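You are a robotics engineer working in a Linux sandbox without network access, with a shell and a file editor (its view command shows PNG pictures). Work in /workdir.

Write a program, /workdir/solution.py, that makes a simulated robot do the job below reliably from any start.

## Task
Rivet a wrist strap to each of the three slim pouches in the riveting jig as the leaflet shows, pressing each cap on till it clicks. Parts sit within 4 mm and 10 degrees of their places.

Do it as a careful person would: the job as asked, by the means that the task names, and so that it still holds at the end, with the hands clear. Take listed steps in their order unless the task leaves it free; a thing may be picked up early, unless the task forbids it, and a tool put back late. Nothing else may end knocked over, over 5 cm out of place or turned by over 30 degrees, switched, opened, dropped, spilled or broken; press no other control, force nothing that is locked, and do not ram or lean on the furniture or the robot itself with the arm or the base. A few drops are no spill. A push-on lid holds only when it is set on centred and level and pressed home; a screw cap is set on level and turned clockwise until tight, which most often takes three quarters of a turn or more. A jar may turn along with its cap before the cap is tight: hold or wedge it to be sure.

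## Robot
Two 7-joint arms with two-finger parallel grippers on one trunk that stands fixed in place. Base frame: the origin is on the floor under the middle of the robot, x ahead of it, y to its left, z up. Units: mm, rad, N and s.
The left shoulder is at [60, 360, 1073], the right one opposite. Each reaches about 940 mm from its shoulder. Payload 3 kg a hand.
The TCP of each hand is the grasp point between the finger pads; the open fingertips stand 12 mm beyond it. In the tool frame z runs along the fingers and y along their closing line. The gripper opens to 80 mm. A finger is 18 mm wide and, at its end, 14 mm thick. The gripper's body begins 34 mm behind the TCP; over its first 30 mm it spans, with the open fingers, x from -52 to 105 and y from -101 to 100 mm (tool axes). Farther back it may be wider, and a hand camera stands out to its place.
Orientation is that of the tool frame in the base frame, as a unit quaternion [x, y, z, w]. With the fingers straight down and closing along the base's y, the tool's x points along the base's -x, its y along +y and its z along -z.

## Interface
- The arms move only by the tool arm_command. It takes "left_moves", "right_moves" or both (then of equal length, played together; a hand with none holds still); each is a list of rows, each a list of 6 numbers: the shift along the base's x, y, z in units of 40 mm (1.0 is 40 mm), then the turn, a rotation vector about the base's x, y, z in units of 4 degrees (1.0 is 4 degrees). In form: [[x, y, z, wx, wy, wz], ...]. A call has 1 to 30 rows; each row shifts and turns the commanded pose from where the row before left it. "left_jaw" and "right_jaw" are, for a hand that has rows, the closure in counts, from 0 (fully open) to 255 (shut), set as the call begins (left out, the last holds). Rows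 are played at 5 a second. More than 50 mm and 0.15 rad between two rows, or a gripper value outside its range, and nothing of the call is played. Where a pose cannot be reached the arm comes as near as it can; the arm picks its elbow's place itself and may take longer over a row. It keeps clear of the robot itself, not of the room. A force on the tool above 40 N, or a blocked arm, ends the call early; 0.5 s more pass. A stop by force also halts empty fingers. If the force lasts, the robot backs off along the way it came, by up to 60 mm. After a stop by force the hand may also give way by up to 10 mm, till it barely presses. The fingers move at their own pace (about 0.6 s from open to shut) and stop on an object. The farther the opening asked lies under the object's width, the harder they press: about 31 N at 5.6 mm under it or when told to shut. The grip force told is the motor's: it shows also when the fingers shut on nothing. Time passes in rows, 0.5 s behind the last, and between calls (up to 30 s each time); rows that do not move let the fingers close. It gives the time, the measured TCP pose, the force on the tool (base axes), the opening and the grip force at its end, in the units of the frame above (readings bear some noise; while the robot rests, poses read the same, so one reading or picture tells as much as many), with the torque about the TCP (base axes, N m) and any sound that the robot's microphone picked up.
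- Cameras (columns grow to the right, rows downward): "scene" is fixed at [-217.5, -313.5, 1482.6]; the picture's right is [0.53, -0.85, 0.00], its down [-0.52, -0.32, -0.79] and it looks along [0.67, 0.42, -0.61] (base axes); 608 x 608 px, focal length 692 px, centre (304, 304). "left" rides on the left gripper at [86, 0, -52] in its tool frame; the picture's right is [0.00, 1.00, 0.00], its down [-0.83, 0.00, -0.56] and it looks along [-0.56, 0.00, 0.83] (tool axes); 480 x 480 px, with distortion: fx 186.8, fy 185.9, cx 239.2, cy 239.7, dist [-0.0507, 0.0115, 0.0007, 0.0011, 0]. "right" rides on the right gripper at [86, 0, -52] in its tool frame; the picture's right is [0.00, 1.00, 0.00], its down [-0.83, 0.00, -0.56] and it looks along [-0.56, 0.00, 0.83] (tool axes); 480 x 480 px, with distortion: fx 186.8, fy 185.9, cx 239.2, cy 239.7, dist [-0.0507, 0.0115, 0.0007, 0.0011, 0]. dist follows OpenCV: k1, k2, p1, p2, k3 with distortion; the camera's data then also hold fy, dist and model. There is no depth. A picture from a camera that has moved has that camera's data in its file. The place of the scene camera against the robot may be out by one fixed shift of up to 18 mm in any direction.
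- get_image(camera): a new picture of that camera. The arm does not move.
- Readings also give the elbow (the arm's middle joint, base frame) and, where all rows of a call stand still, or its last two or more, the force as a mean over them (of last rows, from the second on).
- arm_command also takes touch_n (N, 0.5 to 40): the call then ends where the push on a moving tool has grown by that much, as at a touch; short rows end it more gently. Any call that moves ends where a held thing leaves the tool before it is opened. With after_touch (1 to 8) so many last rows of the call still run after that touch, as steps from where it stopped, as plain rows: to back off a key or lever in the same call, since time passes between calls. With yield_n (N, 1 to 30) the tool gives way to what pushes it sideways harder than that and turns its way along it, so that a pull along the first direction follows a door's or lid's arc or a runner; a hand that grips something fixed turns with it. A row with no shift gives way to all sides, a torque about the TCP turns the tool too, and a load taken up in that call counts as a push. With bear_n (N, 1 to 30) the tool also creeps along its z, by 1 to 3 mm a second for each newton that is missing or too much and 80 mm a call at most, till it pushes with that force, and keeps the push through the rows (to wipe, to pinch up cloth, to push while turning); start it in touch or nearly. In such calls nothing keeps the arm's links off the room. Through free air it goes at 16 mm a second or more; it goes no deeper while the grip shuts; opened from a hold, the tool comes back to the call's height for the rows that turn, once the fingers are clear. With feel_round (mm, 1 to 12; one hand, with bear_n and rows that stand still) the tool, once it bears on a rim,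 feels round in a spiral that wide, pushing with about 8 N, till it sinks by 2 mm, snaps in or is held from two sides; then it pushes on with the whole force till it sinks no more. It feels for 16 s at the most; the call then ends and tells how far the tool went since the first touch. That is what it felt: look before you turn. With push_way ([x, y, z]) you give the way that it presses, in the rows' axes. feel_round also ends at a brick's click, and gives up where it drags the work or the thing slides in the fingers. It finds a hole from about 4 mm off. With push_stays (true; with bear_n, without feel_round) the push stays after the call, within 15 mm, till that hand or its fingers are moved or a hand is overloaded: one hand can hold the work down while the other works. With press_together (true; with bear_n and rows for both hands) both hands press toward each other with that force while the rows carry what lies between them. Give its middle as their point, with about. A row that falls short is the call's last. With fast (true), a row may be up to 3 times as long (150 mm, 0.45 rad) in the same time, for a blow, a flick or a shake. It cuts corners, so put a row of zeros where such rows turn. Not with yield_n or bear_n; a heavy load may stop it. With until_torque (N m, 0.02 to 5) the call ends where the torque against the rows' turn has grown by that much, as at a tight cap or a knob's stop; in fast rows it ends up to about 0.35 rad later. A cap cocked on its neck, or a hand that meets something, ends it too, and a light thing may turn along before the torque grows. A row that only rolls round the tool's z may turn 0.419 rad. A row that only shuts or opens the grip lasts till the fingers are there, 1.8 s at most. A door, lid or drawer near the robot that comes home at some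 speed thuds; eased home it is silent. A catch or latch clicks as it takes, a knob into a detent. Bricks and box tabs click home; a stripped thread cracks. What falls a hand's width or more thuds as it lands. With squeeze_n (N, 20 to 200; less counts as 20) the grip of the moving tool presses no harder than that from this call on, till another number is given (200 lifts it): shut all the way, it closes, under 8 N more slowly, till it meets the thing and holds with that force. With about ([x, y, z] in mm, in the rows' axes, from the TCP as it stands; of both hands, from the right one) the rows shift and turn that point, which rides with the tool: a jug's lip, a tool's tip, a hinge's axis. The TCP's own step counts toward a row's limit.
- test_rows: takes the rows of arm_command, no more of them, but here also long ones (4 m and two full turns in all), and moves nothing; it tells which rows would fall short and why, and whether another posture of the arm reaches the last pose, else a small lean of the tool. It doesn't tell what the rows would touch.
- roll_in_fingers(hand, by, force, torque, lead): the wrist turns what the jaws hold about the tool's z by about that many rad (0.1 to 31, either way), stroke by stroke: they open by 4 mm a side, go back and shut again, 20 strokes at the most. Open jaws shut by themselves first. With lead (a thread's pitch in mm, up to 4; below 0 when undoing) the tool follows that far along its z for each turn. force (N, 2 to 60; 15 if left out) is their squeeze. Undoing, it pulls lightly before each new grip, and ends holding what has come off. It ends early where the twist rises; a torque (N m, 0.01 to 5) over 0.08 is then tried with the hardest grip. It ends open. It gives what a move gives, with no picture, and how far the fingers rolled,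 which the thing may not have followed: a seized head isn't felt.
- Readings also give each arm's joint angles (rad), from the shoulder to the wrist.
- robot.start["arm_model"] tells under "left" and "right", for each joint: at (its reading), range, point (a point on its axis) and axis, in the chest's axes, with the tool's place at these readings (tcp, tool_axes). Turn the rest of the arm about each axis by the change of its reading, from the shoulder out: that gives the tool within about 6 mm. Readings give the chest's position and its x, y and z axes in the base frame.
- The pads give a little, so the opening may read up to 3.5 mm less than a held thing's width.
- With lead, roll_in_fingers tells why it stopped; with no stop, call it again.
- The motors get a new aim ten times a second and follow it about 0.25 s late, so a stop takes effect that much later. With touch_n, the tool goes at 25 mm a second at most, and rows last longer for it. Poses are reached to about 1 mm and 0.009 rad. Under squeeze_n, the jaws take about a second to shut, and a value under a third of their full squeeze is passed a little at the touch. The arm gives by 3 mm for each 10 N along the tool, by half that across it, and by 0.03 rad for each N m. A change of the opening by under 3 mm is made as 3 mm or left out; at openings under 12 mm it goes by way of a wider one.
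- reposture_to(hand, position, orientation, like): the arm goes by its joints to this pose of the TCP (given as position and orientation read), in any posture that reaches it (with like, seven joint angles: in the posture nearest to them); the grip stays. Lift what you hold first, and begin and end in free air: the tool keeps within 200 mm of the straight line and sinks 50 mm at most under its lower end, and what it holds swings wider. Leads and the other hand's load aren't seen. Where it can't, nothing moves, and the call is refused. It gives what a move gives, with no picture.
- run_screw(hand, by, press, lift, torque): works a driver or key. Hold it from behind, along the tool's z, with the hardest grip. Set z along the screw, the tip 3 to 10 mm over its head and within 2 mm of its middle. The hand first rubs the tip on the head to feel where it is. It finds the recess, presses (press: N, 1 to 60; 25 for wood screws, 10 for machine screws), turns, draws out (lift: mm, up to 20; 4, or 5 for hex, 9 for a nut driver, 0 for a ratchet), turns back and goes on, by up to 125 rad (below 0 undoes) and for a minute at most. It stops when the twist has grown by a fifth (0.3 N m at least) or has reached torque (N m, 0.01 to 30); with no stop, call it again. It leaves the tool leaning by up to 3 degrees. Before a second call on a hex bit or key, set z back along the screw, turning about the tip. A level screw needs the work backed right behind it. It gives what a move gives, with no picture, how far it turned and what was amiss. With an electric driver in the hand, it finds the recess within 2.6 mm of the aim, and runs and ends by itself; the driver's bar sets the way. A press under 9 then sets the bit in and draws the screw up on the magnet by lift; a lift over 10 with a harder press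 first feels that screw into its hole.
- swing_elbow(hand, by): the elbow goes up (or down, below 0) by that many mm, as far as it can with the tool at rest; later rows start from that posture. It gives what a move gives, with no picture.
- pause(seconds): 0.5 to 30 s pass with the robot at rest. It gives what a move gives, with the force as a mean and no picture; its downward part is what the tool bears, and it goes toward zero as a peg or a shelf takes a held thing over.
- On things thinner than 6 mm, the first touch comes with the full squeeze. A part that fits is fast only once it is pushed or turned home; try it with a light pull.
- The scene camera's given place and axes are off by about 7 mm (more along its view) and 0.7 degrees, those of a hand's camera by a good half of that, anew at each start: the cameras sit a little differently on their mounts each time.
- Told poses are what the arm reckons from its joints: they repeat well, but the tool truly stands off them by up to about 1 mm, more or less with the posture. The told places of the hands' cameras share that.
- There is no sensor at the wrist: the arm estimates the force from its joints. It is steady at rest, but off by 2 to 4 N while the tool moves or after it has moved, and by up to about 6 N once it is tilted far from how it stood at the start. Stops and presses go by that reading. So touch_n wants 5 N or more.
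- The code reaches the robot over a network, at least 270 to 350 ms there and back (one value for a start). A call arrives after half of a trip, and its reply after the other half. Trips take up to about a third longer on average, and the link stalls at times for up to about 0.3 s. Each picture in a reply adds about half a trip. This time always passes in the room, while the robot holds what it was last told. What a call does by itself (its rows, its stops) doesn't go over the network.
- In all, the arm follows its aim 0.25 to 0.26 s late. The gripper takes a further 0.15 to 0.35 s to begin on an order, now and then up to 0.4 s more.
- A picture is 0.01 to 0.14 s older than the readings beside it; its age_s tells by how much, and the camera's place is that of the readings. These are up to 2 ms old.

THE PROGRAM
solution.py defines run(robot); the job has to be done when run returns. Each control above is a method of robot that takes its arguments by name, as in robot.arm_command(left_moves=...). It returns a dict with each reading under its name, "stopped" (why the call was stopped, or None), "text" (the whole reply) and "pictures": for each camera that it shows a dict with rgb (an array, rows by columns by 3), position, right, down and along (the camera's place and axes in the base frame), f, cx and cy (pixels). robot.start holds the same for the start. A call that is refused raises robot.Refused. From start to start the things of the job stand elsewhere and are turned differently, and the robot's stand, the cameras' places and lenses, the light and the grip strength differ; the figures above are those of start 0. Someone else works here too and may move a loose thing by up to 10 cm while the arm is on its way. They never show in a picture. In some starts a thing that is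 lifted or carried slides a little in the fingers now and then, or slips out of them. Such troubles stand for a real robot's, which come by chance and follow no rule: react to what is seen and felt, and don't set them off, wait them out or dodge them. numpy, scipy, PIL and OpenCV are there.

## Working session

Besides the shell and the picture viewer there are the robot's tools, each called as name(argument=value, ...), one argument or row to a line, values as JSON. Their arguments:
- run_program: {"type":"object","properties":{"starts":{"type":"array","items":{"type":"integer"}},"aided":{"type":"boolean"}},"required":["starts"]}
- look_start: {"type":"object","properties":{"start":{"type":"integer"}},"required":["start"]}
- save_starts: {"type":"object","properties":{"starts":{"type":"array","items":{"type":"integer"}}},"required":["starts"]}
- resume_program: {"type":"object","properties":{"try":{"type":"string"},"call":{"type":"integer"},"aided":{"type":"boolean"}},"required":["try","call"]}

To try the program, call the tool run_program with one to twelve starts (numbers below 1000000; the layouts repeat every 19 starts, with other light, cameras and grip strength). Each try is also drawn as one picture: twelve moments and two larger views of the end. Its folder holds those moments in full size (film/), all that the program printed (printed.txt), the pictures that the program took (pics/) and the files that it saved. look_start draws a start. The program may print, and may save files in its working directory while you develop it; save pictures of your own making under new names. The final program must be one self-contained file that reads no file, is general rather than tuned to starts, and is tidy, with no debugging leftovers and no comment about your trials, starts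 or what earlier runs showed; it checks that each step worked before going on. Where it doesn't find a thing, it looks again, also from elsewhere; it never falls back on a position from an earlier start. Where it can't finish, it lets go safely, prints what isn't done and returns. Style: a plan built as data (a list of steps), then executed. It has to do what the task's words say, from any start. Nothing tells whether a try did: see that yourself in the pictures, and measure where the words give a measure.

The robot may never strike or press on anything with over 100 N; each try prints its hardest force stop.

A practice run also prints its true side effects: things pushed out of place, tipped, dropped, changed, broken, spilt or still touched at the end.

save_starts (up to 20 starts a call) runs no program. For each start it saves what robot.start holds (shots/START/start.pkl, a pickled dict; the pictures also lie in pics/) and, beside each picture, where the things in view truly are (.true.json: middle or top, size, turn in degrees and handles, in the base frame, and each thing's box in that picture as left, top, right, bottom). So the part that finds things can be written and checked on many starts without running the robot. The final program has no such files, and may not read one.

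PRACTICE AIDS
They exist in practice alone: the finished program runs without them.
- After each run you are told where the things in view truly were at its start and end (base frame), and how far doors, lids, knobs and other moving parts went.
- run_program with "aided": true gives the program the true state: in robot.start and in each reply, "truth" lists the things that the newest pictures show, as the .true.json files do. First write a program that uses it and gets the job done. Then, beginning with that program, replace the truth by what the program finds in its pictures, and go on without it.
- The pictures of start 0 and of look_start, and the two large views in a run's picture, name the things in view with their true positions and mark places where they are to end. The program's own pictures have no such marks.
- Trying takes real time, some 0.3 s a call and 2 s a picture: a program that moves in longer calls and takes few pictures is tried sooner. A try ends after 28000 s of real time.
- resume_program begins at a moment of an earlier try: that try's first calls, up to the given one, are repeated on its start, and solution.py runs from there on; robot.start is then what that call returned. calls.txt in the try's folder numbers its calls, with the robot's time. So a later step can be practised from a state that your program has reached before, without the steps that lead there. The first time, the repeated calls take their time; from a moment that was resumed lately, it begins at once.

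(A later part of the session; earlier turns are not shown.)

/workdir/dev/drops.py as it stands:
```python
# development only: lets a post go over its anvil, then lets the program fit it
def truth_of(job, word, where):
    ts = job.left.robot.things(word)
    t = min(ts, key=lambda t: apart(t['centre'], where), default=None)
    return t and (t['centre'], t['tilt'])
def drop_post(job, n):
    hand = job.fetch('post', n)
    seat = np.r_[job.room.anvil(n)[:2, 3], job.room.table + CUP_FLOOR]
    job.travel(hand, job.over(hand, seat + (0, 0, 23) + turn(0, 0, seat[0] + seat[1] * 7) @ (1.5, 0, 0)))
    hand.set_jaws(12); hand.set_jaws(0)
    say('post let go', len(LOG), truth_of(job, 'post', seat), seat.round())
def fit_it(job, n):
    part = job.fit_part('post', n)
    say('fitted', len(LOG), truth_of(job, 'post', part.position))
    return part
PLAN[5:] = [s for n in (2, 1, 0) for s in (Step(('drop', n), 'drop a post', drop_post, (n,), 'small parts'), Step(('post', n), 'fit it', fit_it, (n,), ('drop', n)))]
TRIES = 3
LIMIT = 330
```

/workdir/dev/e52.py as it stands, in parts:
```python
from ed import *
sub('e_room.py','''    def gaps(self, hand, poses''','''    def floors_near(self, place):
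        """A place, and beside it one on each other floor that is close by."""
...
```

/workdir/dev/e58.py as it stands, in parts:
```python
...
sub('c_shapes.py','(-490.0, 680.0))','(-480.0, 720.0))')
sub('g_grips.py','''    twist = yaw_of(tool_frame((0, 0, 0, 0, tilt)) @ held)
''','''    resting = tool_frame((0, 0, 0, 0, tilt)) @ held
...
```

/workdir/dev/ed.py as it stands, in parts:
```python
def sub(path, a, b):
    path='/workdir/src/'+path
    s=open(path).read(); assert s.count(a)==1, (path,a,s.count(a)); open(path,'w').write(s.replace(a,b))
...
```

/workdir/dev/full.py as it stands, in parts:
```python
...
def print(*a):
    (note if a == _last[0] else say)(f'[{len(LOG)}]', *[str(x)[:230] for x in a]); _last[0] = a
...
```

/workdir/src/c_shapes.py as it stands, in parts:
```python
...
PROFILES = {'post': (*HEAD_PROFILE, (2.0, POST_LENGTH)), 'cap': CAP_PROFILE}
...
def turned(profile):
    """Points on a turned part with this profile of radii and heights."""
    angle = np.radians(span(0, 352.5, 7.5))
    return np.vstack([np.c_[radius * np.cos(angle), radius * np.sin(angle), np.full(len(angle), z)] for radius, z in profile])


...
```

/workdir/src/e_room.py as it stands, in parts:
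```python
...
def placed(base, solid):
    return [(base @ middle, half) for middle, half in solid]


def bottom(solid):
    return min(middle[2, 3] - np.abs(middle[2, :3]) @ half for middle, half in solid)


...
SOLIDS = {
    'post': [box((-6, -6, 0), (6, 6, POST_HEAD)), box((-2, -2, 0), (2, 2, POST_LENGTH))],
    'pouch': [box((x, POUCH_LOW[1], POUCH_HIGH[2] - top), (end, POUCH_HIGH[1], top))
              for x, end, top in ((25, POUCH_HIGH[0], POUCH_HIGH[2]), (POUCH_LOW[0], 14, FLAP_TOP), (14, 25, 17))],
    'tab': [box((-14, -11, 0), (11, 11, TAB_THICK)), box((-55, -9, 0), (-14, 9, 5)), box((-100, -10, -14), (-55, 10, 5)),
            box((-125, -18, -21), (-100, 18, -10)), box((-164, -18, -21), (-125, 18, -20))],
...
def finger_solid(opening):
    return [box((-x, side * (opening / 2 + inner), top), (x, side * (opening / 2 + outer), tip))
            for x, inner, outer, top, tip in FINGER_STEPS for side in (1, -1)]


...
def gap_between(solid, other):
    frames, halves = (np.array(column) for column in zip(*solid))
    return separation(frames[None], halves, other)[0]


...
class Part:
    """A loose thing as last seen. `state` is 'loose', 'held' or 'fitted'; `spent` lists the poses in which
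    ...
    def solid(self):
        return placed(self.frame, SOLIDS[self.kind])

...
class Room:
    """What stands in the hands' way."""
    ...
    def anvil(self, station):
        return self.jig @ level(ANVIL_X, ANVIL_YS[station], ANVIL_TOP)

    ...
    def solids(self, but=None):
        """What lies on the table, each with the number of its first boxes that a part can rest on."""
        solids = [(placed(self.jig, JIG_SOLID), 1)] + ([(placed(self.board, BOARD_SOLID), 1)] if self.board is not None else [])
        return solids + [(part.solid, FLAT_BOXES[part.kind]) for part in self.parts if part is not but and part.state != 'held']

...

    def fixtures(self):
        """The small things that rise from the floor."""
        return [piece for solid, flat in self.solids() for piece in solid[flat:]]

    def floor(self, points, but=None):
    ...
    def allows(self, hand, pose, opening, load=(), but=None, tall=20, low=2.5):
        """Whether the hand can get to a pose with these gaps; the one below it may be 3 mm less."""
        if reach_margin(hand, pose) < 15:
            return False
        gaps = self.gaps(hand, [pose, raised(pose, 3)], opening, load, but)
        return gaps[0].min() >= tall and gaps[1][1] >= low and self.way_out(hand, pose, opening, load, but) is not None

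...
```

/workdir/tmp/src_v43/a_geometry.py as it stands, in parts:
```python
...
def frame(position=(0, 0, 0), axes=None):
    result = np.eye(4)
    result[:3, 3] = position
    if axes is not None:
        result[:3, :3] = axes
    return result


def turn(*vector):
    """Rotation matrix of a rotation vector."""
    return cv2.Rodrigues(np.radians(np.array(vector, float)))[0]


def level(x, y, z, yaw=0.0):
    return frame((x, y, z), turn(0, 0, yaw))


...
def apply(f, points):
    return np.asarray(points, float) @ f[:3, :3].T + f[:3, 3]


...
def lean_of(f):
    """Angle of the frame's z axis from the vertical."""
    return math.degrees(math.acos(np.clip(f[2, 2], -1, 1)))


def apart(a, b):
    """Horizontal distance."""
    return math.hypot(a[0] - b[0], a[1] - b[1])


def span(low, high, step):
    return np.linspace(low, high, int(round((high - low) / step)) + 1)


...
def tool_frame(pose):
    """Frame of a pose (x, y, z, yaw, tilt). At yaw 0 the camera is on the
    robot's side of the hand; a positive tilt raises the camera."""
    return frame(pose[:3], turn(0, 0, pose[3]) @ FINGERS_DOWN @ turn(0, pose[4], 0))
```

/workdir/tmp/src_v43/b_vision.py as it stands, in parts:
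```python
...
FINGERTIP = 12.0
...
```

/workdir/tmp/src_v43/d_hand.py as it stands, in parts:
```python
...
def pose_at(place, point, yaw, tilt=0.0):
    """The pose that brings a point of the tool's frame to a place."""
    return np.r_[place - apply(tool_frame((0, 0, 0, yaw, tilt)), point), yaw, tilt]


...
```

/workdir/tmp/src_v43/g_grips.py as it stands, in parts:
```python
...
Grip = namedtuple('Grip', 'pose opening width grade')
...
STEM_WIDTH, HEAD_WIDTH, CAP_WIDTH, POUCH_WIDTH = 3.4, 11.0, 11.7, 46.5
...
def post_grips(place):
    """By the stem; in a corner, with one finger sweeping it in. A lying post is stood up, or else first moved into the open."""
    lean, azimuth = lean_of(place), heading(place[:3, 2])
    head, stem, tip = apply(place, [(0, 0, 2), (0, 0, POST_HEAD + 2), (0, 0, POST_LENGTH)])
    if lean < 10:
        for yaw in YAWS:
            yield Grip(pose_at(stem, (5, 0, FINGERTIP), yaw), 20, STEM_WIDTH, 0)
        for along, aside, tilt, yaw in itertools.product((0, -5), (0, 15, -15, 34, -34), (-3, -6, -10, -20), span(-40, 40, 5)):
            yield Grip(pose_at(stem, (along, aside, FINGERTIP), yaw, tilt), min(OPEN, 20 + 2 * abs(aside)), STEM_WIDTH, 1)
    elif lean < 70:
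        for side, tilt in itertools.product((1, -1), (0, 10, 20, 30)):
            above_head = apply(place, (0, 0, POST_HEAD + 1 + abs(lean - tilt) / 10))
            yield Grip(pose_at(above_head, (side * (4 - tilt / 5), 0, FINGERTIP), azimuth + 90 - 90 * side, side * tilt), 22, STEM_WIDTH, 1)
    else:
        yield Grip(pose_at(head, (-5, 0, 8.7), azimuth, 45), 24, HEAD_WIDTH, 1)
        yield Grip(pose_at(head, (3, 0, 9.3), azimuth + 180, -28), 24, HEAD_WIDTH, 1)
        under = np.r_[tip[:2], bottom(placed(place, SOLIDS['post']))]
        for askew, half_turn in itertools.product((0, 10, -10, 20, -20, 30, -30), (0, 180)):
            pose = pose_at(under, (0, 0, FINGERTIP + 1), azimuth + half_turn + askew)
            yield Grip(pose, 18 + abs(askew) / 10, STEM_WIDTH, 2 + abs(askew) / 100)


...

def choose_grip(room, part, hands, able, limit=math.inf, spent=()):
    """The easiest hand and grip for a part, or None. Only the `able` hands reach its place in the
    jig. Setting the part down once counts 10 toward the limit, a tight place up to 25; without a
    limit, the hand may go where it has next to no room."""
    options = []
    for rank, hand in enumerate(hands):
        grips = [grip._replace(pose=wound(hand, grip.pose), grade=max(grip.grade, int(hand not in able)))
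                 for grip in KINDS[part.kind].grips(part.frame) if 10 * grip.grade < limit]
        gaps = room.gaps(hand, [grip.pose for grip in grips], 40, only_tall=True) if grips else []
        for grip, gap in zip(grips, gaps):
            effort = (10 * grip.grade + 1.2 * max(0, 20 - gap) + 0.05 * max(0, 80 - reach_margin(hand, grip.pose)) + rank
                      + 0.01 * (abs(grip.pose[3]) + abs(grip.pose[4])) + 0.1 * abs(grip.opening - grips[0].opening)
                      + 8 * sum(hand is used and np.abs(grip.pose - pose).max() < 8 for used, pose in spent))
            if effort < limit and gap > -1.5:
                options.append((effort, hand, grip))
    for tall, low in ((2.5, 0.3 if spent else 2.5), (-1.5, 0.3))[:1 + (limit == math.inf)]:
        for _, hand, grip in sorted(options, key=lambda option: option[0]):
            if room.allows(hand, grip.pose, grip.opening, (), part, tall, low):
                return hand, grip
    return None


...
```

```bash
cd /workdir; cat src/a_geometry.py src/d_hand.py; sed -n 1,80p src/c_shapes.py
```

```text
"""Rivet a wrist strap to each of three pouches in the riveting jig.

The leaflet's order is kept: posts into the anvils, pouches over the posts,
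strap tabs over the posts, caps pressed on. Every part is found and measured
by fitting its outline to the hand cameras' pictures. Lengths are in mm and
angles in degrees.
"""
import copy
import itertools
import math
from collections import Counter, namedtuple

import cv2
import numpy as np
from scipy.spatial.transform import Rotation


# ---------------------------------------------------------------- geometry

def frame(position=(0, 0, 0), axes=None):
    result = np.eye(4)
    result[:3, 3] = position
    if axes is not None:
        result[:3, :3] = axes
    return result


def turn(*vector):
    """Rotation matrix of a rotation vector."""
    return cv2.Rodrigues(np.radians(np.array(vector, float)))[0]


def level(x, y, z, yaw=0.0):
    return frame((x, y, z), turn(0, 0, yaw))


def nudge(six):
    """Frame of a small shift and rotation vector."""
    return frame(six[:3], turn(*six[3:6]))


def inverse(f):
    return frame(-f[:3, :3].T @ f[:3, 3], f[:3, :3].T)


def apply(f, points):
    return np.asarray(points, float) @ f[:3, :3].T + f[:3, 3]


def unit(v):
    return v / np.maximum(np.linalg.norm(v, axis=-1, keepdims=True), 1e-9)


def wrap(angle):
    return (angle + 180.0) % 360.0 - 180.0


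def heading(v):
    return math.degrees(math.atan2(v[1], v[0]))


def yaw_of(f):
    return heading(f[:3, 0])


def lean_of(f):
    """Angle of the frame's z axis from the vertical."""
    return math.degrees(math.acos(np.clip(f[2, 2], -1, 1)))


def apart(a, b):
    """Horizontal distance."""
    return math.hypot(a[0] - b[0], a[1] - b[1])


def span(low, high, step):
    return np.linspace(low, high, int(round((high - low) / step)) + 1)


def corners(low, high):
    return np.array(list(itertools.product(*zip(low, high))), float)


FINGERS_DOWN = np.diag([-1.0, 1.0, -1.0])


def tool_frame(pose):
    """Frame of a pose (x, y, z, yaw, tilt). At yaw 0 the camera is on the
    robot's side of the hand; a positive tilt raises the camera."""
    return frame(pose[:3], turn(0, 0, pose[3]) @ FINGERS_DOWN @ turn(0, pose[4], 0))




# ---------------------------------------------------------------- the hands

class Trouble(Exception):
    """A step did not go as planned and has to be tried anew."""


OPEN = 80.0
STILL = np.zeros(6)
EASY_POSTURE = [-0.64, -0.6, 0.0, 2.8, 0.0, 0.9, -0.64]


class Hand:
    """One arm with its gripper and camera. Poses are (x, y, z, yaw, tilt). `offset` makes the two
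    arms agree on places; `held` is the frame, in the tool's, of the `part` in the fingers."""

    def __init__(self, robot, name):
        self.robot, self.name = robot, name
        self.side = 1 if name == 'left' else -1
        self.shoulder = np.array([60.0, 360.0 * self.side, 1073.0])
        self.mount = NOMINAL_MOUNT
        self.offset, self.bias = np.zeros(3), np.zeros(3)
        self.part, self.grip, self.held = None, None, None
        self.reply, self.clicks = robot.start, 0
        self.angles = np.zeros(2)
        self.adopt_orientation()
        self.setback = self.told_setback(robot.start['pictures'][name])

    def told_setback(self, picture):
        """By how much the told camera is off its drawn place along its view, beyond the arm's own error."""
        along = apply(inverse(self.tool @ NOMINAL_MOUNT), picture['position'])[2]
        return along if abs(along) > 1.5 else 0.0

    def reading(self, what):
        return np.array(self.reply[f'{self.name}_{what}'], float)

    @property
    def tool(self):
        return frame(self.reading('position') + self.bias, Rotation.from_quat(self.reading('orientation')).as_matrix())

    @property
    def pose(self):
        return np.r_[self.tool[:3, 3], self.angles]

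    @property
    def opening(self):
        return float(self.reading('gripper_width'))

    @property
    def load(self):
        return placed(self.held, SOLIDS[self.part.kind]) if self.part else []

    @property
    def dropped(self):
        return self.part is not None and self.opening < max(self.grip.width - 4, self.grip.width / 2)

    @property
    def twisted(self):
        """Whether the upper arm has rolled so far that its joints may run into their ends."""
        return abs(self.reading('joint angles')[2]) > 1.3

    def short_of(self, pose):
        return np.linalg.norm(self.pose[:3] - pose[:3])

    def untwist(self):
        here = {what: self.reading(what).tolist() for what in ('position', 'orientation')}
        self.reply = self.robot.reposture_to(hand=self.name, like=EASY_POSTURE, **here)
        self.adopt_orientation()

    def adopt_orientation(self):
        """Take the measured orientation for the commanded one, as the robot does after a stop."""
        self.aim = self.tool[:3, :3]
        yaw = heading(self.aim[:, 1]) - 90
        upright = turn(0, 0, -yaw) @ self.aim
        self.angles = np.array([self.angles[0] + wrap(yaw - self.angles[0]), -math.degrees(math.asin(upright[0, 2]))])

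    def send(self, rows, opening=None, **options):
        options[f'{self.name}_moves'] = [[float(v) for v in row] for row in rows]
        if opening is not None:
            options[f'{self.name}_jaw'] = int(round(np.clip(255 * (1 - opening / OPEN), 0, 255)))
        self.reply = self.robot.arm_command(**options)
        self.clicks += 'snap' in str(self.reply.get('heard'))
        return self.reply['stopped']

    def move(self, *poses, step=45.0, opening=None, **options):
        """Go through the poses in straight lines. Gives the reason if the robot stopped early."""
        here, axes, plan = self.pose, self.aim, []
        for pose in poses:
            change = np.array(pose, float) - here
            count = max(1, math.ceil(np.linalg.norm(change[:3]) / step), math.ceil(np.linalg.norm(change[3:]) / 7.5))
            for k in range(1, count + 1):
                between = here + change * k / count
                spin = Rotation.from_matrix(tool_frame(between)[:3, :3] @ axes.T).as_rotvec(degrees=True)
                spin = unit(spin) * min(np.linalg.norm(spin), 8.4)
                axes = turn(*spin) @ axes
                plan.append((np.r_[change[:3] / count / 40, spin / 4], between[3:], axes))
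            here = here + change
        for first in range(0, len(plan), 30):
            chunk = plan[first:first + 30]
            stopped = self.send([row for row, _, _ in chunk], opening, **options)
            self.angles, self.aim = chunk[-1][1:]
            if Rotation.from_matrix(self.aim.T @ self.tool[:3, :3]).magnitude() > 0.03:
                self.adopt_orientation()
            if self.part and stopped and 'left the tool' in stopped:
                self.send([STILL] * 3)
            if self.dropped:
                raise Trouble(f'the {self.part.kind} slipped out of the fingers')
            if stopped:
                return stopped
        return None

    def go(self, *poses, **options):
        """A move through free air."""
        stopped = self.move(*poses, **options)
        if not stopped and self.short_of(poses[-1]) > 3:
            stopped = self.send([STILL] * 3)
        if not stopped and 3 < self.short_of(poses[-1]) < 15:
            stopped = self.move(poses[-1], **options)
        if stopped or self.short_of(poses[-1]) > 4:
            raise Trouble(f'the {self.name} arm did not arrive ({stopped or "out of reach"})')

    def set_jaws(self, opening, rows=3):
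        self.send([STILL] * rows, opening)

    def take(self, part, grip, centre):
        """Note that the fingers hold a part. In shutting they have drawn its centre between
        them, and have turned a lying post along their pads."""
        self.part, self.held, part.state = part, inverse(self.tool) @ part.frame, 'held'
        self.grip = grip._replace(width=self.opening)
        if part.kind == 'post' and lean_of(part.frame) > 70:
            self.held = level(0, 0, 0, 90 - (heading(self.held[:3, 2]) + 90) % 180) @ self.held
        self.held[1, 3] -= apply(self.held, centre)[1]

    def give_up(self):
        """Note that the part is no longer held, and give it."""
        part, self.part = self.part, None
        part.frame, part.state, part.spent = self.tool @ self.held, 'loose', []
        return part

    def let_go(self):
        """As a last resort, lower what is still held till it rests, and leave it there."""
        if self.part:
            self.give_up()
            above = self.pose
            self.move(np.r_[above[:2], TABLE_ABOUT, above[3:]], step=4, touch_n=6)
            self.set_jaws(self.grip.opening)
            self.move(raised(above, 20), step=8, touch_n=10)

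    def look(self):
        picture = self.robot.get_image(camera=self.name)['pictures'][self.name]
        view = View(picture, self.mount, self.opening)
        view.tool[:3, 3] += self.offset - self.setback * np.array(picture['along'])
        self.bias = view.tool[:3, 3] - self.reading('position')
        return view


def raised(pose, by):
    return np.array(pose, float) + (0, 0, by, 0, 0)


def pose_at(place, point, yaw, tilt=0.0):
    """The pose that brings a point of the tool's frame to a place."""
    return np.r_[place - apply(tool_frame((0, 0, 0, yaw, tilt)), point), yaw, tilt]


def camera_pose(place, yaw, tilt=0.0):
    return pose_at(place, NOMINAL_MOUNT[:3, 3], yaw, tilt)


def calibrate(hand, views, jig):
    """Fit the camera's mount and the jig's place together. The fingers tie the camera to the
    tool; the jig, seen from several sides, gives the camera's true direction."""
    first = np.median([locate_fingers(view).x for view in views], axis=0)
    for view in views:
        view.mount = NOMINAL_MOUNT @ nudge(first)
    shifts = grid(span(-18, 18, 1), span(-18, 18, 1), [0])
    jig = ranked(best_shift(views, jig_shape, jig @ level(0, 0, 0, yaw), shifts) for yaw in span(-3, 3, 1))[0].frame
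    sights = [Sight(view, jig_shape, lambda x, view=view: inverse(view.tool @ NOMINAL_MOUNT @ nudge(x)) @ jig @ level(*x[6:]))
              for view in views]
    sights += [Sight(view, lambda eye, view=view: finger_outline(view.opening),
                     lambda x: inverse(NOMINAL_MOUNT @ nudge(x)), False) for view in views]
    result = fit(sights, (*first, 0, 0, 0, 0), (3, 3, 3, 1, 1, 1, 8, 8, 4, 3), (6, 4, 3, 2, 1.5, 1.5))
    hand.mount = NOMINAL_MOUNT @ nudge(result.x)
    return Found(jig @ level(*result.x[6:]), min(result.support))


# ---------------------------------------------------------------- the things
# Each has its own frame, with z up from its underside. The pouch and the tab
# have their origin at the hole; x points away from the robot when they lie in
# the jig.

TABLE_ABOUT = 740.0
LOW_THINGS_TOP = 34.0
TABLE_TOP = ((-220.0, 235.0), (-480.0, 720.0))
BOARD = (95.0, 85.0, 9.0)
BOARD_ROWS, TAB_X, TAB_Z, CAP_X, CAP_Z = (50.0, 0.0, -50.0), -33.5, 21.0, 62.3, 19.0
PLATE = (105.0, 150.0, 10.0)
ANVIL_X, ANVIL_YS, ANVIL_TOP, CUP_FLOOR = -45.8, (-95.0, 0.0, 95.0), 19.6, 16.8
POST_HEAD, POST_LENGTH = 3.0, 15.0
FLAP_LOW, FLAP_TOP = 9.5, 12.5
POUCH_LOW, POUCH_HIGH = (-12.6, -16.8, 0.0), (138.2, 38.7, 22.0)
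POUCH_MIDDLE = (62.8, 10.95)
TAB_THICK, TAB_RING, TAB_STUD = 3.5, -24.7, -44.2
CAP_RESTING, CAP_TOP, CAP_MIDDLE = 28.0, 7.3, np.array([0, 0, 3.4])
CAP_PROFILE = ((6.4, 0.0), (6.4, 4.8), (5.7, 6.0), (4.2, 6.8), (2.2, 7.2), (0.5, CAP_TOP))
HEAD_PROFILE = ((4.8, 0.0), (5.6, 0.8), (6.0, 1.8), (6.0, POST_HEAD))
PROFILES = {'post': (*HEAD_PROFILE, (2.0, POST_LENGTH)), 'cap': CAP_PROFILE}


def skirted(outline, eye, drop):
    """The outline of a slab: where a side faces the eye, its lower edge bounds the slab."""
    outline = outline.copy()
    outline[facing(outline, eye) > 0, 2] -= drop
    return outline


def jig_shape(eye):
    x, y, z = PLATE
    edges = polyline([(x, y), (-x, y), (-x, -y), (x, -y)], z, ANY, 6)
    parts = [edges[facing(edges, eye) < 0.3]]
    for y in ANVIL_YS:
        parts += [circle((ANVIL_X, y, ANVIL_TOP - 0.5), 10.1, BRIGHTER, 16),
                  circle((ANVIL_X, y, ANVIL_TOP), 6.35, DARKER, 24),
                  line((-82.85, y - 10, 23.3), (-82.85, y + 10, 23.3), ANY, 2.5)]
    return np.vstack(parts)


def anvil_shape(eye):
    return np.vstack([circle((0, 0, -0.5), 10.1, BRIGHTER, 16), circle((0, 0, 0), 6.35, DARKER, 32)])


def stem_shape(eye, low=POST_HEAD + 1):
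    toward = unit(np.array([eye[0], eye[1], 0.0]))
    side = 2.0 * np.array([-toward[1], toward[0], 0.0])
    top, bottom = np.array([0, 0, POST_LENGTH - 1.0]), np.array([0, 0, low])
    tip = circle((0, 0, POST_LENGTH - 0.5), 1.75, ANY, 16)
    if math.hypot(eye[0], eye[1]) < 0.3 * abs(eye[2]):
        return tip
    tip = tip[tip[:, :3] @ toward * eye[2] < 0]
    return np.vstack([line(side + bottom, side + top, ANY, 1.0), line(top - side, bottom - side, ANY, 1.0), tip])


def crosses(points, eye, radius, low, high):
    """Whether the lines from points to the eye pass through a cylinder about the z axis."""
    path = points[:, None] + span(0.5, 20, 0.5)[:, None] * unit(eye - points)[:, None]
    return ((np.hypot(path[..., 0], path[..., 1]) < radius) & (path[..., 2] > low) & (path[..., 2] < high)).any(1)


def turned(profile):
    """Points on a turned part with this profile of radii and heights."""
    angle = np.radians(span(0, 352.5, 7.5))
    return np.vstack([np.c_[radius * np.cos(angle), radius * np.sin(angle), np.full(len(angle), z)] for radius, z in profile])


def silhouette(profile, eye):
    """The outline of a convex turned part."""
    body, ahead = turned(profile), unit(-eye)
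    right = unit(np.cross(ahead, (0.001, 0.002, 1)))
    rays = body - eye
    flat = np.c_[rays @ right, rays @ np.cross(right, ahead)] / (rays @ ahead)[:, None]
    rim = body[cv2.convexHull(flat.astype(np.float32), returnPoints=False).ravel()]
    steps = np.roll(rim, -1, 0) - rim
    return np.c_[rim + steps / 2, unit(steps), np.full(len(rim), ANY)]
```

```bash
cd /workdir; cp -r src tmp/src_v45; cd dev; python t134.py; cat > e60.py <<'EOF'
from ed import *
sub('g_grips.py', """        yield Grip(pose_at(head, (-5, 0, 8.7), azimuth, 45), 24, HEAD_WIDTH, 1)
        yield Grip(pose_at(head, (3, 0, 9.3), azimuth + 180, -28), 24, HEAD_WIDTH, 1)
        under = np.r_[tip[:2], bottom(placed(place, SOLIDS['post']))]
        for askew, half_turn in itertools.product((0, 10, -10, 20, -20, 30, -30), (0, 180)):
            pose = pose_at(under, (0, 0, FINGERTIP + 1), azimuth + half_turn + askew)
            yield Grip(pose, 18 + abs(askew) / 10, STEM_WIDTH, 2 + abs(askew) / 100)
""", """        for rise in (0, 1.6):
            yield Grip(pose_at(head + (0, 0, rise), (-5, 0, 8.7), azimuth, 45), 24 + rise, HEAD_WIDTH, 1)
            yield Grip(pose_at(head + (0, 0, rise), (3, 0, 9.3), azimuth + 180, -28), 24 + rise, HEAD_WIDTH, 1)
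        floor = bottom(placed(place, SOLIDS['post']))
        for askew, half_turn in itertools.product((0, 10, -10, 20, -20, 30, -30), (0, 180)):
            pose = pose_at((*tip[:2], floor), (0, 0, FINGERTIP + 1), azimuth + half_turn + askew)
            yield Grip(pose, 18 + abs(askew) / 10, STEM_WIDTH, 2 + abs(askew) / 100)
        for along, askew in itertools.product((0, 6, -6), span(0, 345, 15)):
            pose = pose_at((*stem[:2], floor), (along, 0, FINGERTIP + 2), azimuth + askew)
            yield Grip(pose, 20, 7.0, 2.5 + abs(math.sin(math.radians(askew))) / 3)
""")
EOF
python e60.py; cat ps.py; python t134.py
```

```text
0 2 [(1, 5), (2.0, 2), (2.1, 3), (2.3, 2), (None, 14)]
2 5 [(1, 8), (2.0, 6), (2.1, 1), (2.2, 2), (2.3, 5), (None, 17)]
5 10 [(1, 12), (2.0, 16), (2.1, 6), (2.2, 2), (2.3, 3), (None, 20)]
10 30 [(1, 27), (2.0, 10), (2.1, 5), (2.2, 6), (2.3, 6), (None, 22)]
time [0.03 0.06 0.1 ]
from ov import *
import view as V, re
def scan_views(D,first,count=4):
    mounts={}
    for f in D['fits']:
        for (i,m,o),t in zip(f['views'],f['tools']):
            P=D['log'][i][2]['pictures']; v=View(list(P.values())[0],m,o)
            mounts.setdefault(list(P)[0],[]).append((i,m,t@inverse(v.tool)))
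    vs=[]
    for i in range(first,len(D['log'])):
        name,args,rep=D['log'][i]
        if name!='get_image': continue
        cam=list(rep['pictures'])[0]
        _,m,corr=min(mounts[cam],key=lambda im:abs(im[0]-i)); v=getview(D,i,m,80); v.tool=corr@v.tool; vs.append(v)
        if len(vs)==count: return vs
def room_at(D,call):
    S=[r for r in D['rooms'] if r['call']<=call][-1]; room=Room(S['jig']); room.board=S['board']
    for k,f,s in S['parts']:
        p=Part(k,f); p.state=s
        if s!='held': room.parts.append(p)
    return room
def drops(pattern='045_*'):
    for d in sorted(glob.glob('/workdir/runs/'+pattern)):
        notes=open(d+'/notes.txt').read(); D=None
        for m in re.finditer(r'^post let go (\d+) \(\[(.*?)\], (\d+)\)',notes,re.M):
            D=D or pickle.load(open(d+'/log.pkl','rb')); call=int(m[1])
            yield d.split('/')[-1],call,np.array(m[2].split(','),float),int(m[3]),scan_views(D,call),room_at(D,call)
if __name__=='__main__':
    ims=[];lab=[];S=[]
    for run,call,p,tilt,vs,room in drops():
        sp=spot_posts(vs,room); rank=[(k,round(s.support,2)) for k,s in enumerate(sp) if apart(s.frame[:3,3],p)<12]
        print(run,call,p,tilt,rank,len(sp),[round(s.support,2) for s in sp[:4]])
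        if not rank:
            for v in vs:
                u=v.project(p[None])[0]; r=int(35*v.focal[0]/apply(inverse(v.camera),p)[2]); w=v.without(room.fixtures())
                rgb=v.rgb.copy(); e=cv2.morphologyEx(w.hidden,cv2.MORPH_GRADIENT,np.array([[0,1],[1,1]],np.uint8))>0; rgb[e]=0.6*rgb[e]+(100,0,0)
                ims.append(V.grid(rgb,(int(u[0]-r),int(u[1]-r),int(u[0]+r),int(u[1]+r)),250/(2*r),1.2,0,[])); lab.append(f'{run} {call}')
    sheet(ims,4,'a.png',lab)
0 2 [(1, 6), (2.0, 2), (2.1, 2), (2.3, 2), (2.5, 1), (2.7, 5), (2.8, 8)]
2 5 [(1, 7), (2.0, 6), (2.1, 1), (2.2, 1), (2.3, 3), (2.5, 2), (2.6, 2), (2.7, 4), (2.8, 13)]
5 10 [(1, 13), (2.0, 13), (2.1, 6), (2.2, 2), (2.3, 3), (2.6, 6), (2.7, 10), (2.8, 6)]
10 30 [(1, 24), (2.0, 9), (2.1, 4), (2.2, 5), (2.3, 3), (2.6, 7), (2.7, 17), (2.8, 7)]
time [0.07 0.17 0.24]
```

```bash
cd /workdir/dev; cat > e61.py <<'EOF'
from ed import *
sub('e_room.py', '''    def fixtures(self):
        """The small things that rise from the floor."""
        return [piece for solid, flat in self.solids() for piece in solid[flat:]]
''', '''    def fixtures(self, but=None):
        """The small things that rise from the floor."""
        return [piece for solid, flat in self.solids(but) for piece in solid[flat:]]
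''')
sub('g_grips.py', '''def choose_grip(room, part''', '''def shuts_freely(room, part, grip):
    """Whether the fingers can shut on a lying post without catching an anvil that it lies across."""
    lying = part.kind == 'post' and lean_of(part.frame) >= 70
    return not lying or gap_between(placed(tool_frame(grip.pose), finger_solid(grip.width)), room.fixtures(part)) > 1.2


def choose_grip(room, part''')
sub('g_grips.py', '''            if room.allows(hand, grip.pose, grip.opening, (), part, tall, low):
''', '''            if shuts_freely(room, part, grip) and room.allows(hand, grip.pose, grip.opening, (), part, tall, low):
''')
EOF
python e61.py; python t134.py
cat > t136.py <<'EOF'
from ps import *
from multiprocessing import Pool
import time,sys
class H:
    def __init__(s,side): s.side=side; s.name='left' if side>0 else 'right'; s.shoulder=np.array([60,360*side,1073.]); s.pose=np.array([330,560*side,1000,0,0.])
L,R=H(1),H(-1)
def one(seed):
    rng=np.random.default_rng(seed)
    room=Room(level(rng.choice([465,515,565,615]),rng.choice([65,115,165,215,265]),740)); st=rng.integers(3)
    a=room.anvil(st)[:3,3]
    az=rng.uniform(0,360); lean=rng.uniform(72,110)
    axes=turn(0,0,az)@turn(0,lean,0)
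    place=frame(a-axes[:,2]*rng.uniform(2,7),axes)
    pts=apply(place,turned(PROFILES['post']))
    r=np.linalg.norm(pts[:,:2]-a[:2],axis=1)
    fl=np.where(r<6.3,a[2]-2.8,np.where(r<10,a[2],0))
    place[2,3]+=(fl-pts[:,2]).max()
    part=Part('post',place); room.parts.append(part)
    hands=sorted((L,R),key=lambda h:apart(h.shoulder,a)); t0=time.time()
    c=choose_grip(room,part,hands,hands)
    return round(lean),c and (round(c[1].grade,1),round(c[1].opening,1),c[1].pose[4]),round(place[2,3]-a[2],1)
if __name__=='__main__':
    with Pool(2) as P: O=P.map(one,range(200))
    for k,v in sorted(Counter(g for d,g,t in O).items(),key=str): print(k,v,[ (d,t) for d,g,t in O if g==k][:6])
EOF
python t136.py
```

```text
0 2 [(1, 2), (2.0, 4), (2.1, 2), (2.2, 1), (2.3, 2), (2.6, 2), (2.7, 2), (2.8, 9), (None, 2)]
2 5 [(1, 5), (2.0, 6), (2.1, 1), (2.2, 1), (2.3, 2), (2.5, 2), (2.6, 3), (2.7, 4), (2.8, 13), (None, 2)]
5 10 [(1, 11), (2.0, 12), (2.1, 7), (2.2, 1), (2.3, 2), (2.6, 9), (2.7, 9), (2.8, 7), (None, 1)]
10 30 [(1, 21), (2.0, 12), (2.1, 4), (2.2, 5), (2.3, 3), (2.6, 7), (2.7, 15), (2.8, 7), (None, 2)]
time [0.06 0.11 0.15]
(1, 25.6, np.float64(-28.0)) 12 [(86, np.float64(4.8)), (99, np.float64(5.2)), (104, np.float64(5.5)), (96, np.float64(5.7)), (110, np.float64(6.9)), (109, np.float64(6.8))]
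(1, 25.6, np.float64(45.0)) 16 [(102, np.float64(5.6)), (105, np.float64(5.7)), (96, np.float64(5.7)), (103, np.float64(5.6)), (103, np.float64(5.3)), (96, np.float64(5.7))]
(2.5, 20, np.float64(0.0)) 1 [(108, np.float64(6.6))]
None 171 [(73, np.float64(2.4)), (108, np.float64(3.8)), (75, np.float64(2.6)), (94, np.float64(3.4)), (75, np.float64(2.5)), (83, np.float64(2.9))]
```

```bash
cd /workdir/dev; cat > e62.py <<'EOF'
from ed import *
sub('g_grips.py', '''        for along, askew in itertools.product((0, 6, -6), span(0, 345, 15)):
            pose = pose_at((*stem[:2], floor), (along, 0, FINGERTIP + 2), azimuth + askew)
            yield Grip(pose, 20, 7.0, 2.5 + abs(math.sin(math.radians(askew))) / 3)
''', '''        for along, rise, askew in itertools.product((0, 6, -6), (2, 4.3), span(0, 345, 15)):
            pose = pose_at((*stem[:2], floor + rise), (along, 0, FINGERTIP), azimuth + askew)
            yield Grip(pose, 20, 7.0, 2.3 + rise / 10 + abs(math.sin(math.radians(askew))) / 3)
''')
EOF
python e62.py; python t134.py; python t136.py; grep -h "post let go" ../runs/045_*/notes.txt
```

```text
0 2 [(1, 2), (2.0, 4), (2.1, 2), (2.2, 1), (2.3, 2), (2.6, 2), (2.7, 2), (2.8, 9), (None, 2)]
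2 5 [(1, 5), (2.0, 6), (2.1, 1), (2.2, 1), (2.3, 2), (2.5, 2), (2.6, 3), (2.7, 4), (2.8, 13), (None, 2)]
5 10 [(1, 11), (2.0, 12), (2.1, 7), (2.2, 1), (2.3, 2), (2.6, 9), (2.7, 9), (2.8, 7), (None, 1)]
10 30 [(1, 21), (2.0, 12), (2.1, 4), (2.2, 5), (2.3, 3), (2.6, 7), (2.7, 15), (2.8, 7), (None, 2)]
time [0.11 0.21 0.33]
(1, 25.6, np.float64(-28.0)) 12 [(86, np.float64(4.8)), (99, np.float64(5.2)), (104, np.float64(5.5)), (96, np.float64(5.7)), (110, np.float64(6.9)), (109, np.float64(6.8))]
(1, 25.6, np.float64(45.0)) 16 [(102, np.float64(5.6)), (105, np.float64(5.7)), (96, np.float64(5.7)), (103, np.float64(5.6)), (103, np.float64(5.3)), (96, np.float64(5.7))]
(2.5, 20, np.float64(0.0)) 1 [(108, np.float64(6.6))]
(2.7, 20, np.float64(0.0)) 136 [(108, np.float64(3.8)), (94, np.float64(3.4)), (83, np.float64(2.9)), (81, np.float64(2.8)), (102, np.float64(5.0)), (82, np.float64(2.9))]
None 35 [(73, np.float64(2.4)), (75, np.float64(2.6)), (75, np.float64(2.5)), (78, np.float64(2.7)), (73, np.float64(2.4)), (79, np.float64(2.7))]
post let go 90 ([542.0, 266.0, 754.0], 109) [518. 260. 757.]
post let go 151 ([536.0, 177.0, 754.0], 109) [519. 165. 757.]
post let go 61 ([470.0, 310.0, 764.0], 0) [469. 310. 757.]
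post let go 91 ([477.0, 217.0, 762.0], 95) [469. 215. 757.]
post let go 147 ([484.0, 144.0, 754.0], 109) [469. 120. 757.]
post let go 55 ([416.0, 190.0, 754.0], 109) [419. 211. 757.]
post let go 113 ([450.0, 104.0, 754.0], 109) [419. 116. 757.]
post let go 190 ([443.0, 30.0, 754.0], 109) [420.  21. 757.]
post let go 59 ([420.0, 301.0, 762.0], 96) [419. 310. 757.]
post let go 163 ([438.0, 189.0, 754.0], 109) [419. 215. 757.]
post let go 76 ([541.0, 346.0, 754.0], 109) [519. 359. 757.]
post let go 143 ([523.0, 284.0, 754.0], 109) [519. 264. 757.]
post let go 64 ([413.0, 187.0, 754.0], 109) [420. 159. 757.]
post let go 142 ([445.0, 54.0, 754.0], 109) [420.  64. 757.]
post let go 218 ([452.0, -20.0, 754.0], 109) [420. -31. 757.]
post let go 64 ([429.0, 139.0, 754.0], 109) [419. 160. 757.]
post let go 118 ([448.0, 57.0, 754.0], 109) [420.  65. 757.]
post let go 216 ([421.0, -30.0, 765.0], 45) [420. -30. 757.]
post let go 54 ([531.0, 132.0, 754.0], 109) [470. 161. 757.]
post let go 159 ([476.0, 67.0, 762.0], 96) [470.  66. 757.]
post let go 228 ([492.0, -22.0, 754.0], 109) [470. -29. 757.]
```

```bash
cd /workdir/dev; python - <<'EOF'
from ed import *
sub('g_grips.py', '(0, 6, -6), (2, 4.3), span(0, 345, 15)', '(0, 6, -6), (2, 4.3, 5.5), span(0, 345, 15)')
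EOF
python t136.py; cd ..; ls runs | grep ^045; dev/mk.sh dev/full.py dev/drops.py
```

```text
(1, 25.6, np.float64(-28.0)) 12 [(86, np.float64(4.8)), (99, np.float64(5.2)), (104, np.float64(5.5)), (96, np.float64(5.7)), (110, np.float64(6.9)), (109, np.float64(6.8))]
(1, 25.6, np.float64(45.0)) 16 [(102, np.float64(5.6)), (105, np.float64(5.7)), (96, np.float64(5.7)), (103, np.float64(5.6)), (103, np.float64(5.3)), (96, np.float64(5.7))]
(2.5, 20, np.float64(0.0)) 1 [(108, np.float64(6.6))]
(2.7, 20, np.float64(0.0)) 136 [(108, np.float64(3.8)), (94, np.float64(3.4)), (83, np.float64(2.9)), (81, np.float64(2.8)), (102, np.float64(5.0)), (82, np.float64(2.9))]
(2.8, 20, np.float64(0.0)) 35 [(73, np.float64(2.4)), (75, np.float64(2.6)), (75, np.float64(2.5)), (78, np.float64(2.7)), (73, np.float64(2.4)), (79, np.float64(2.7))]
045_start10
045_start12
045_start14
045_start16
045_start18
045_start2
045_start4
045_start7
2281 solution.py
```

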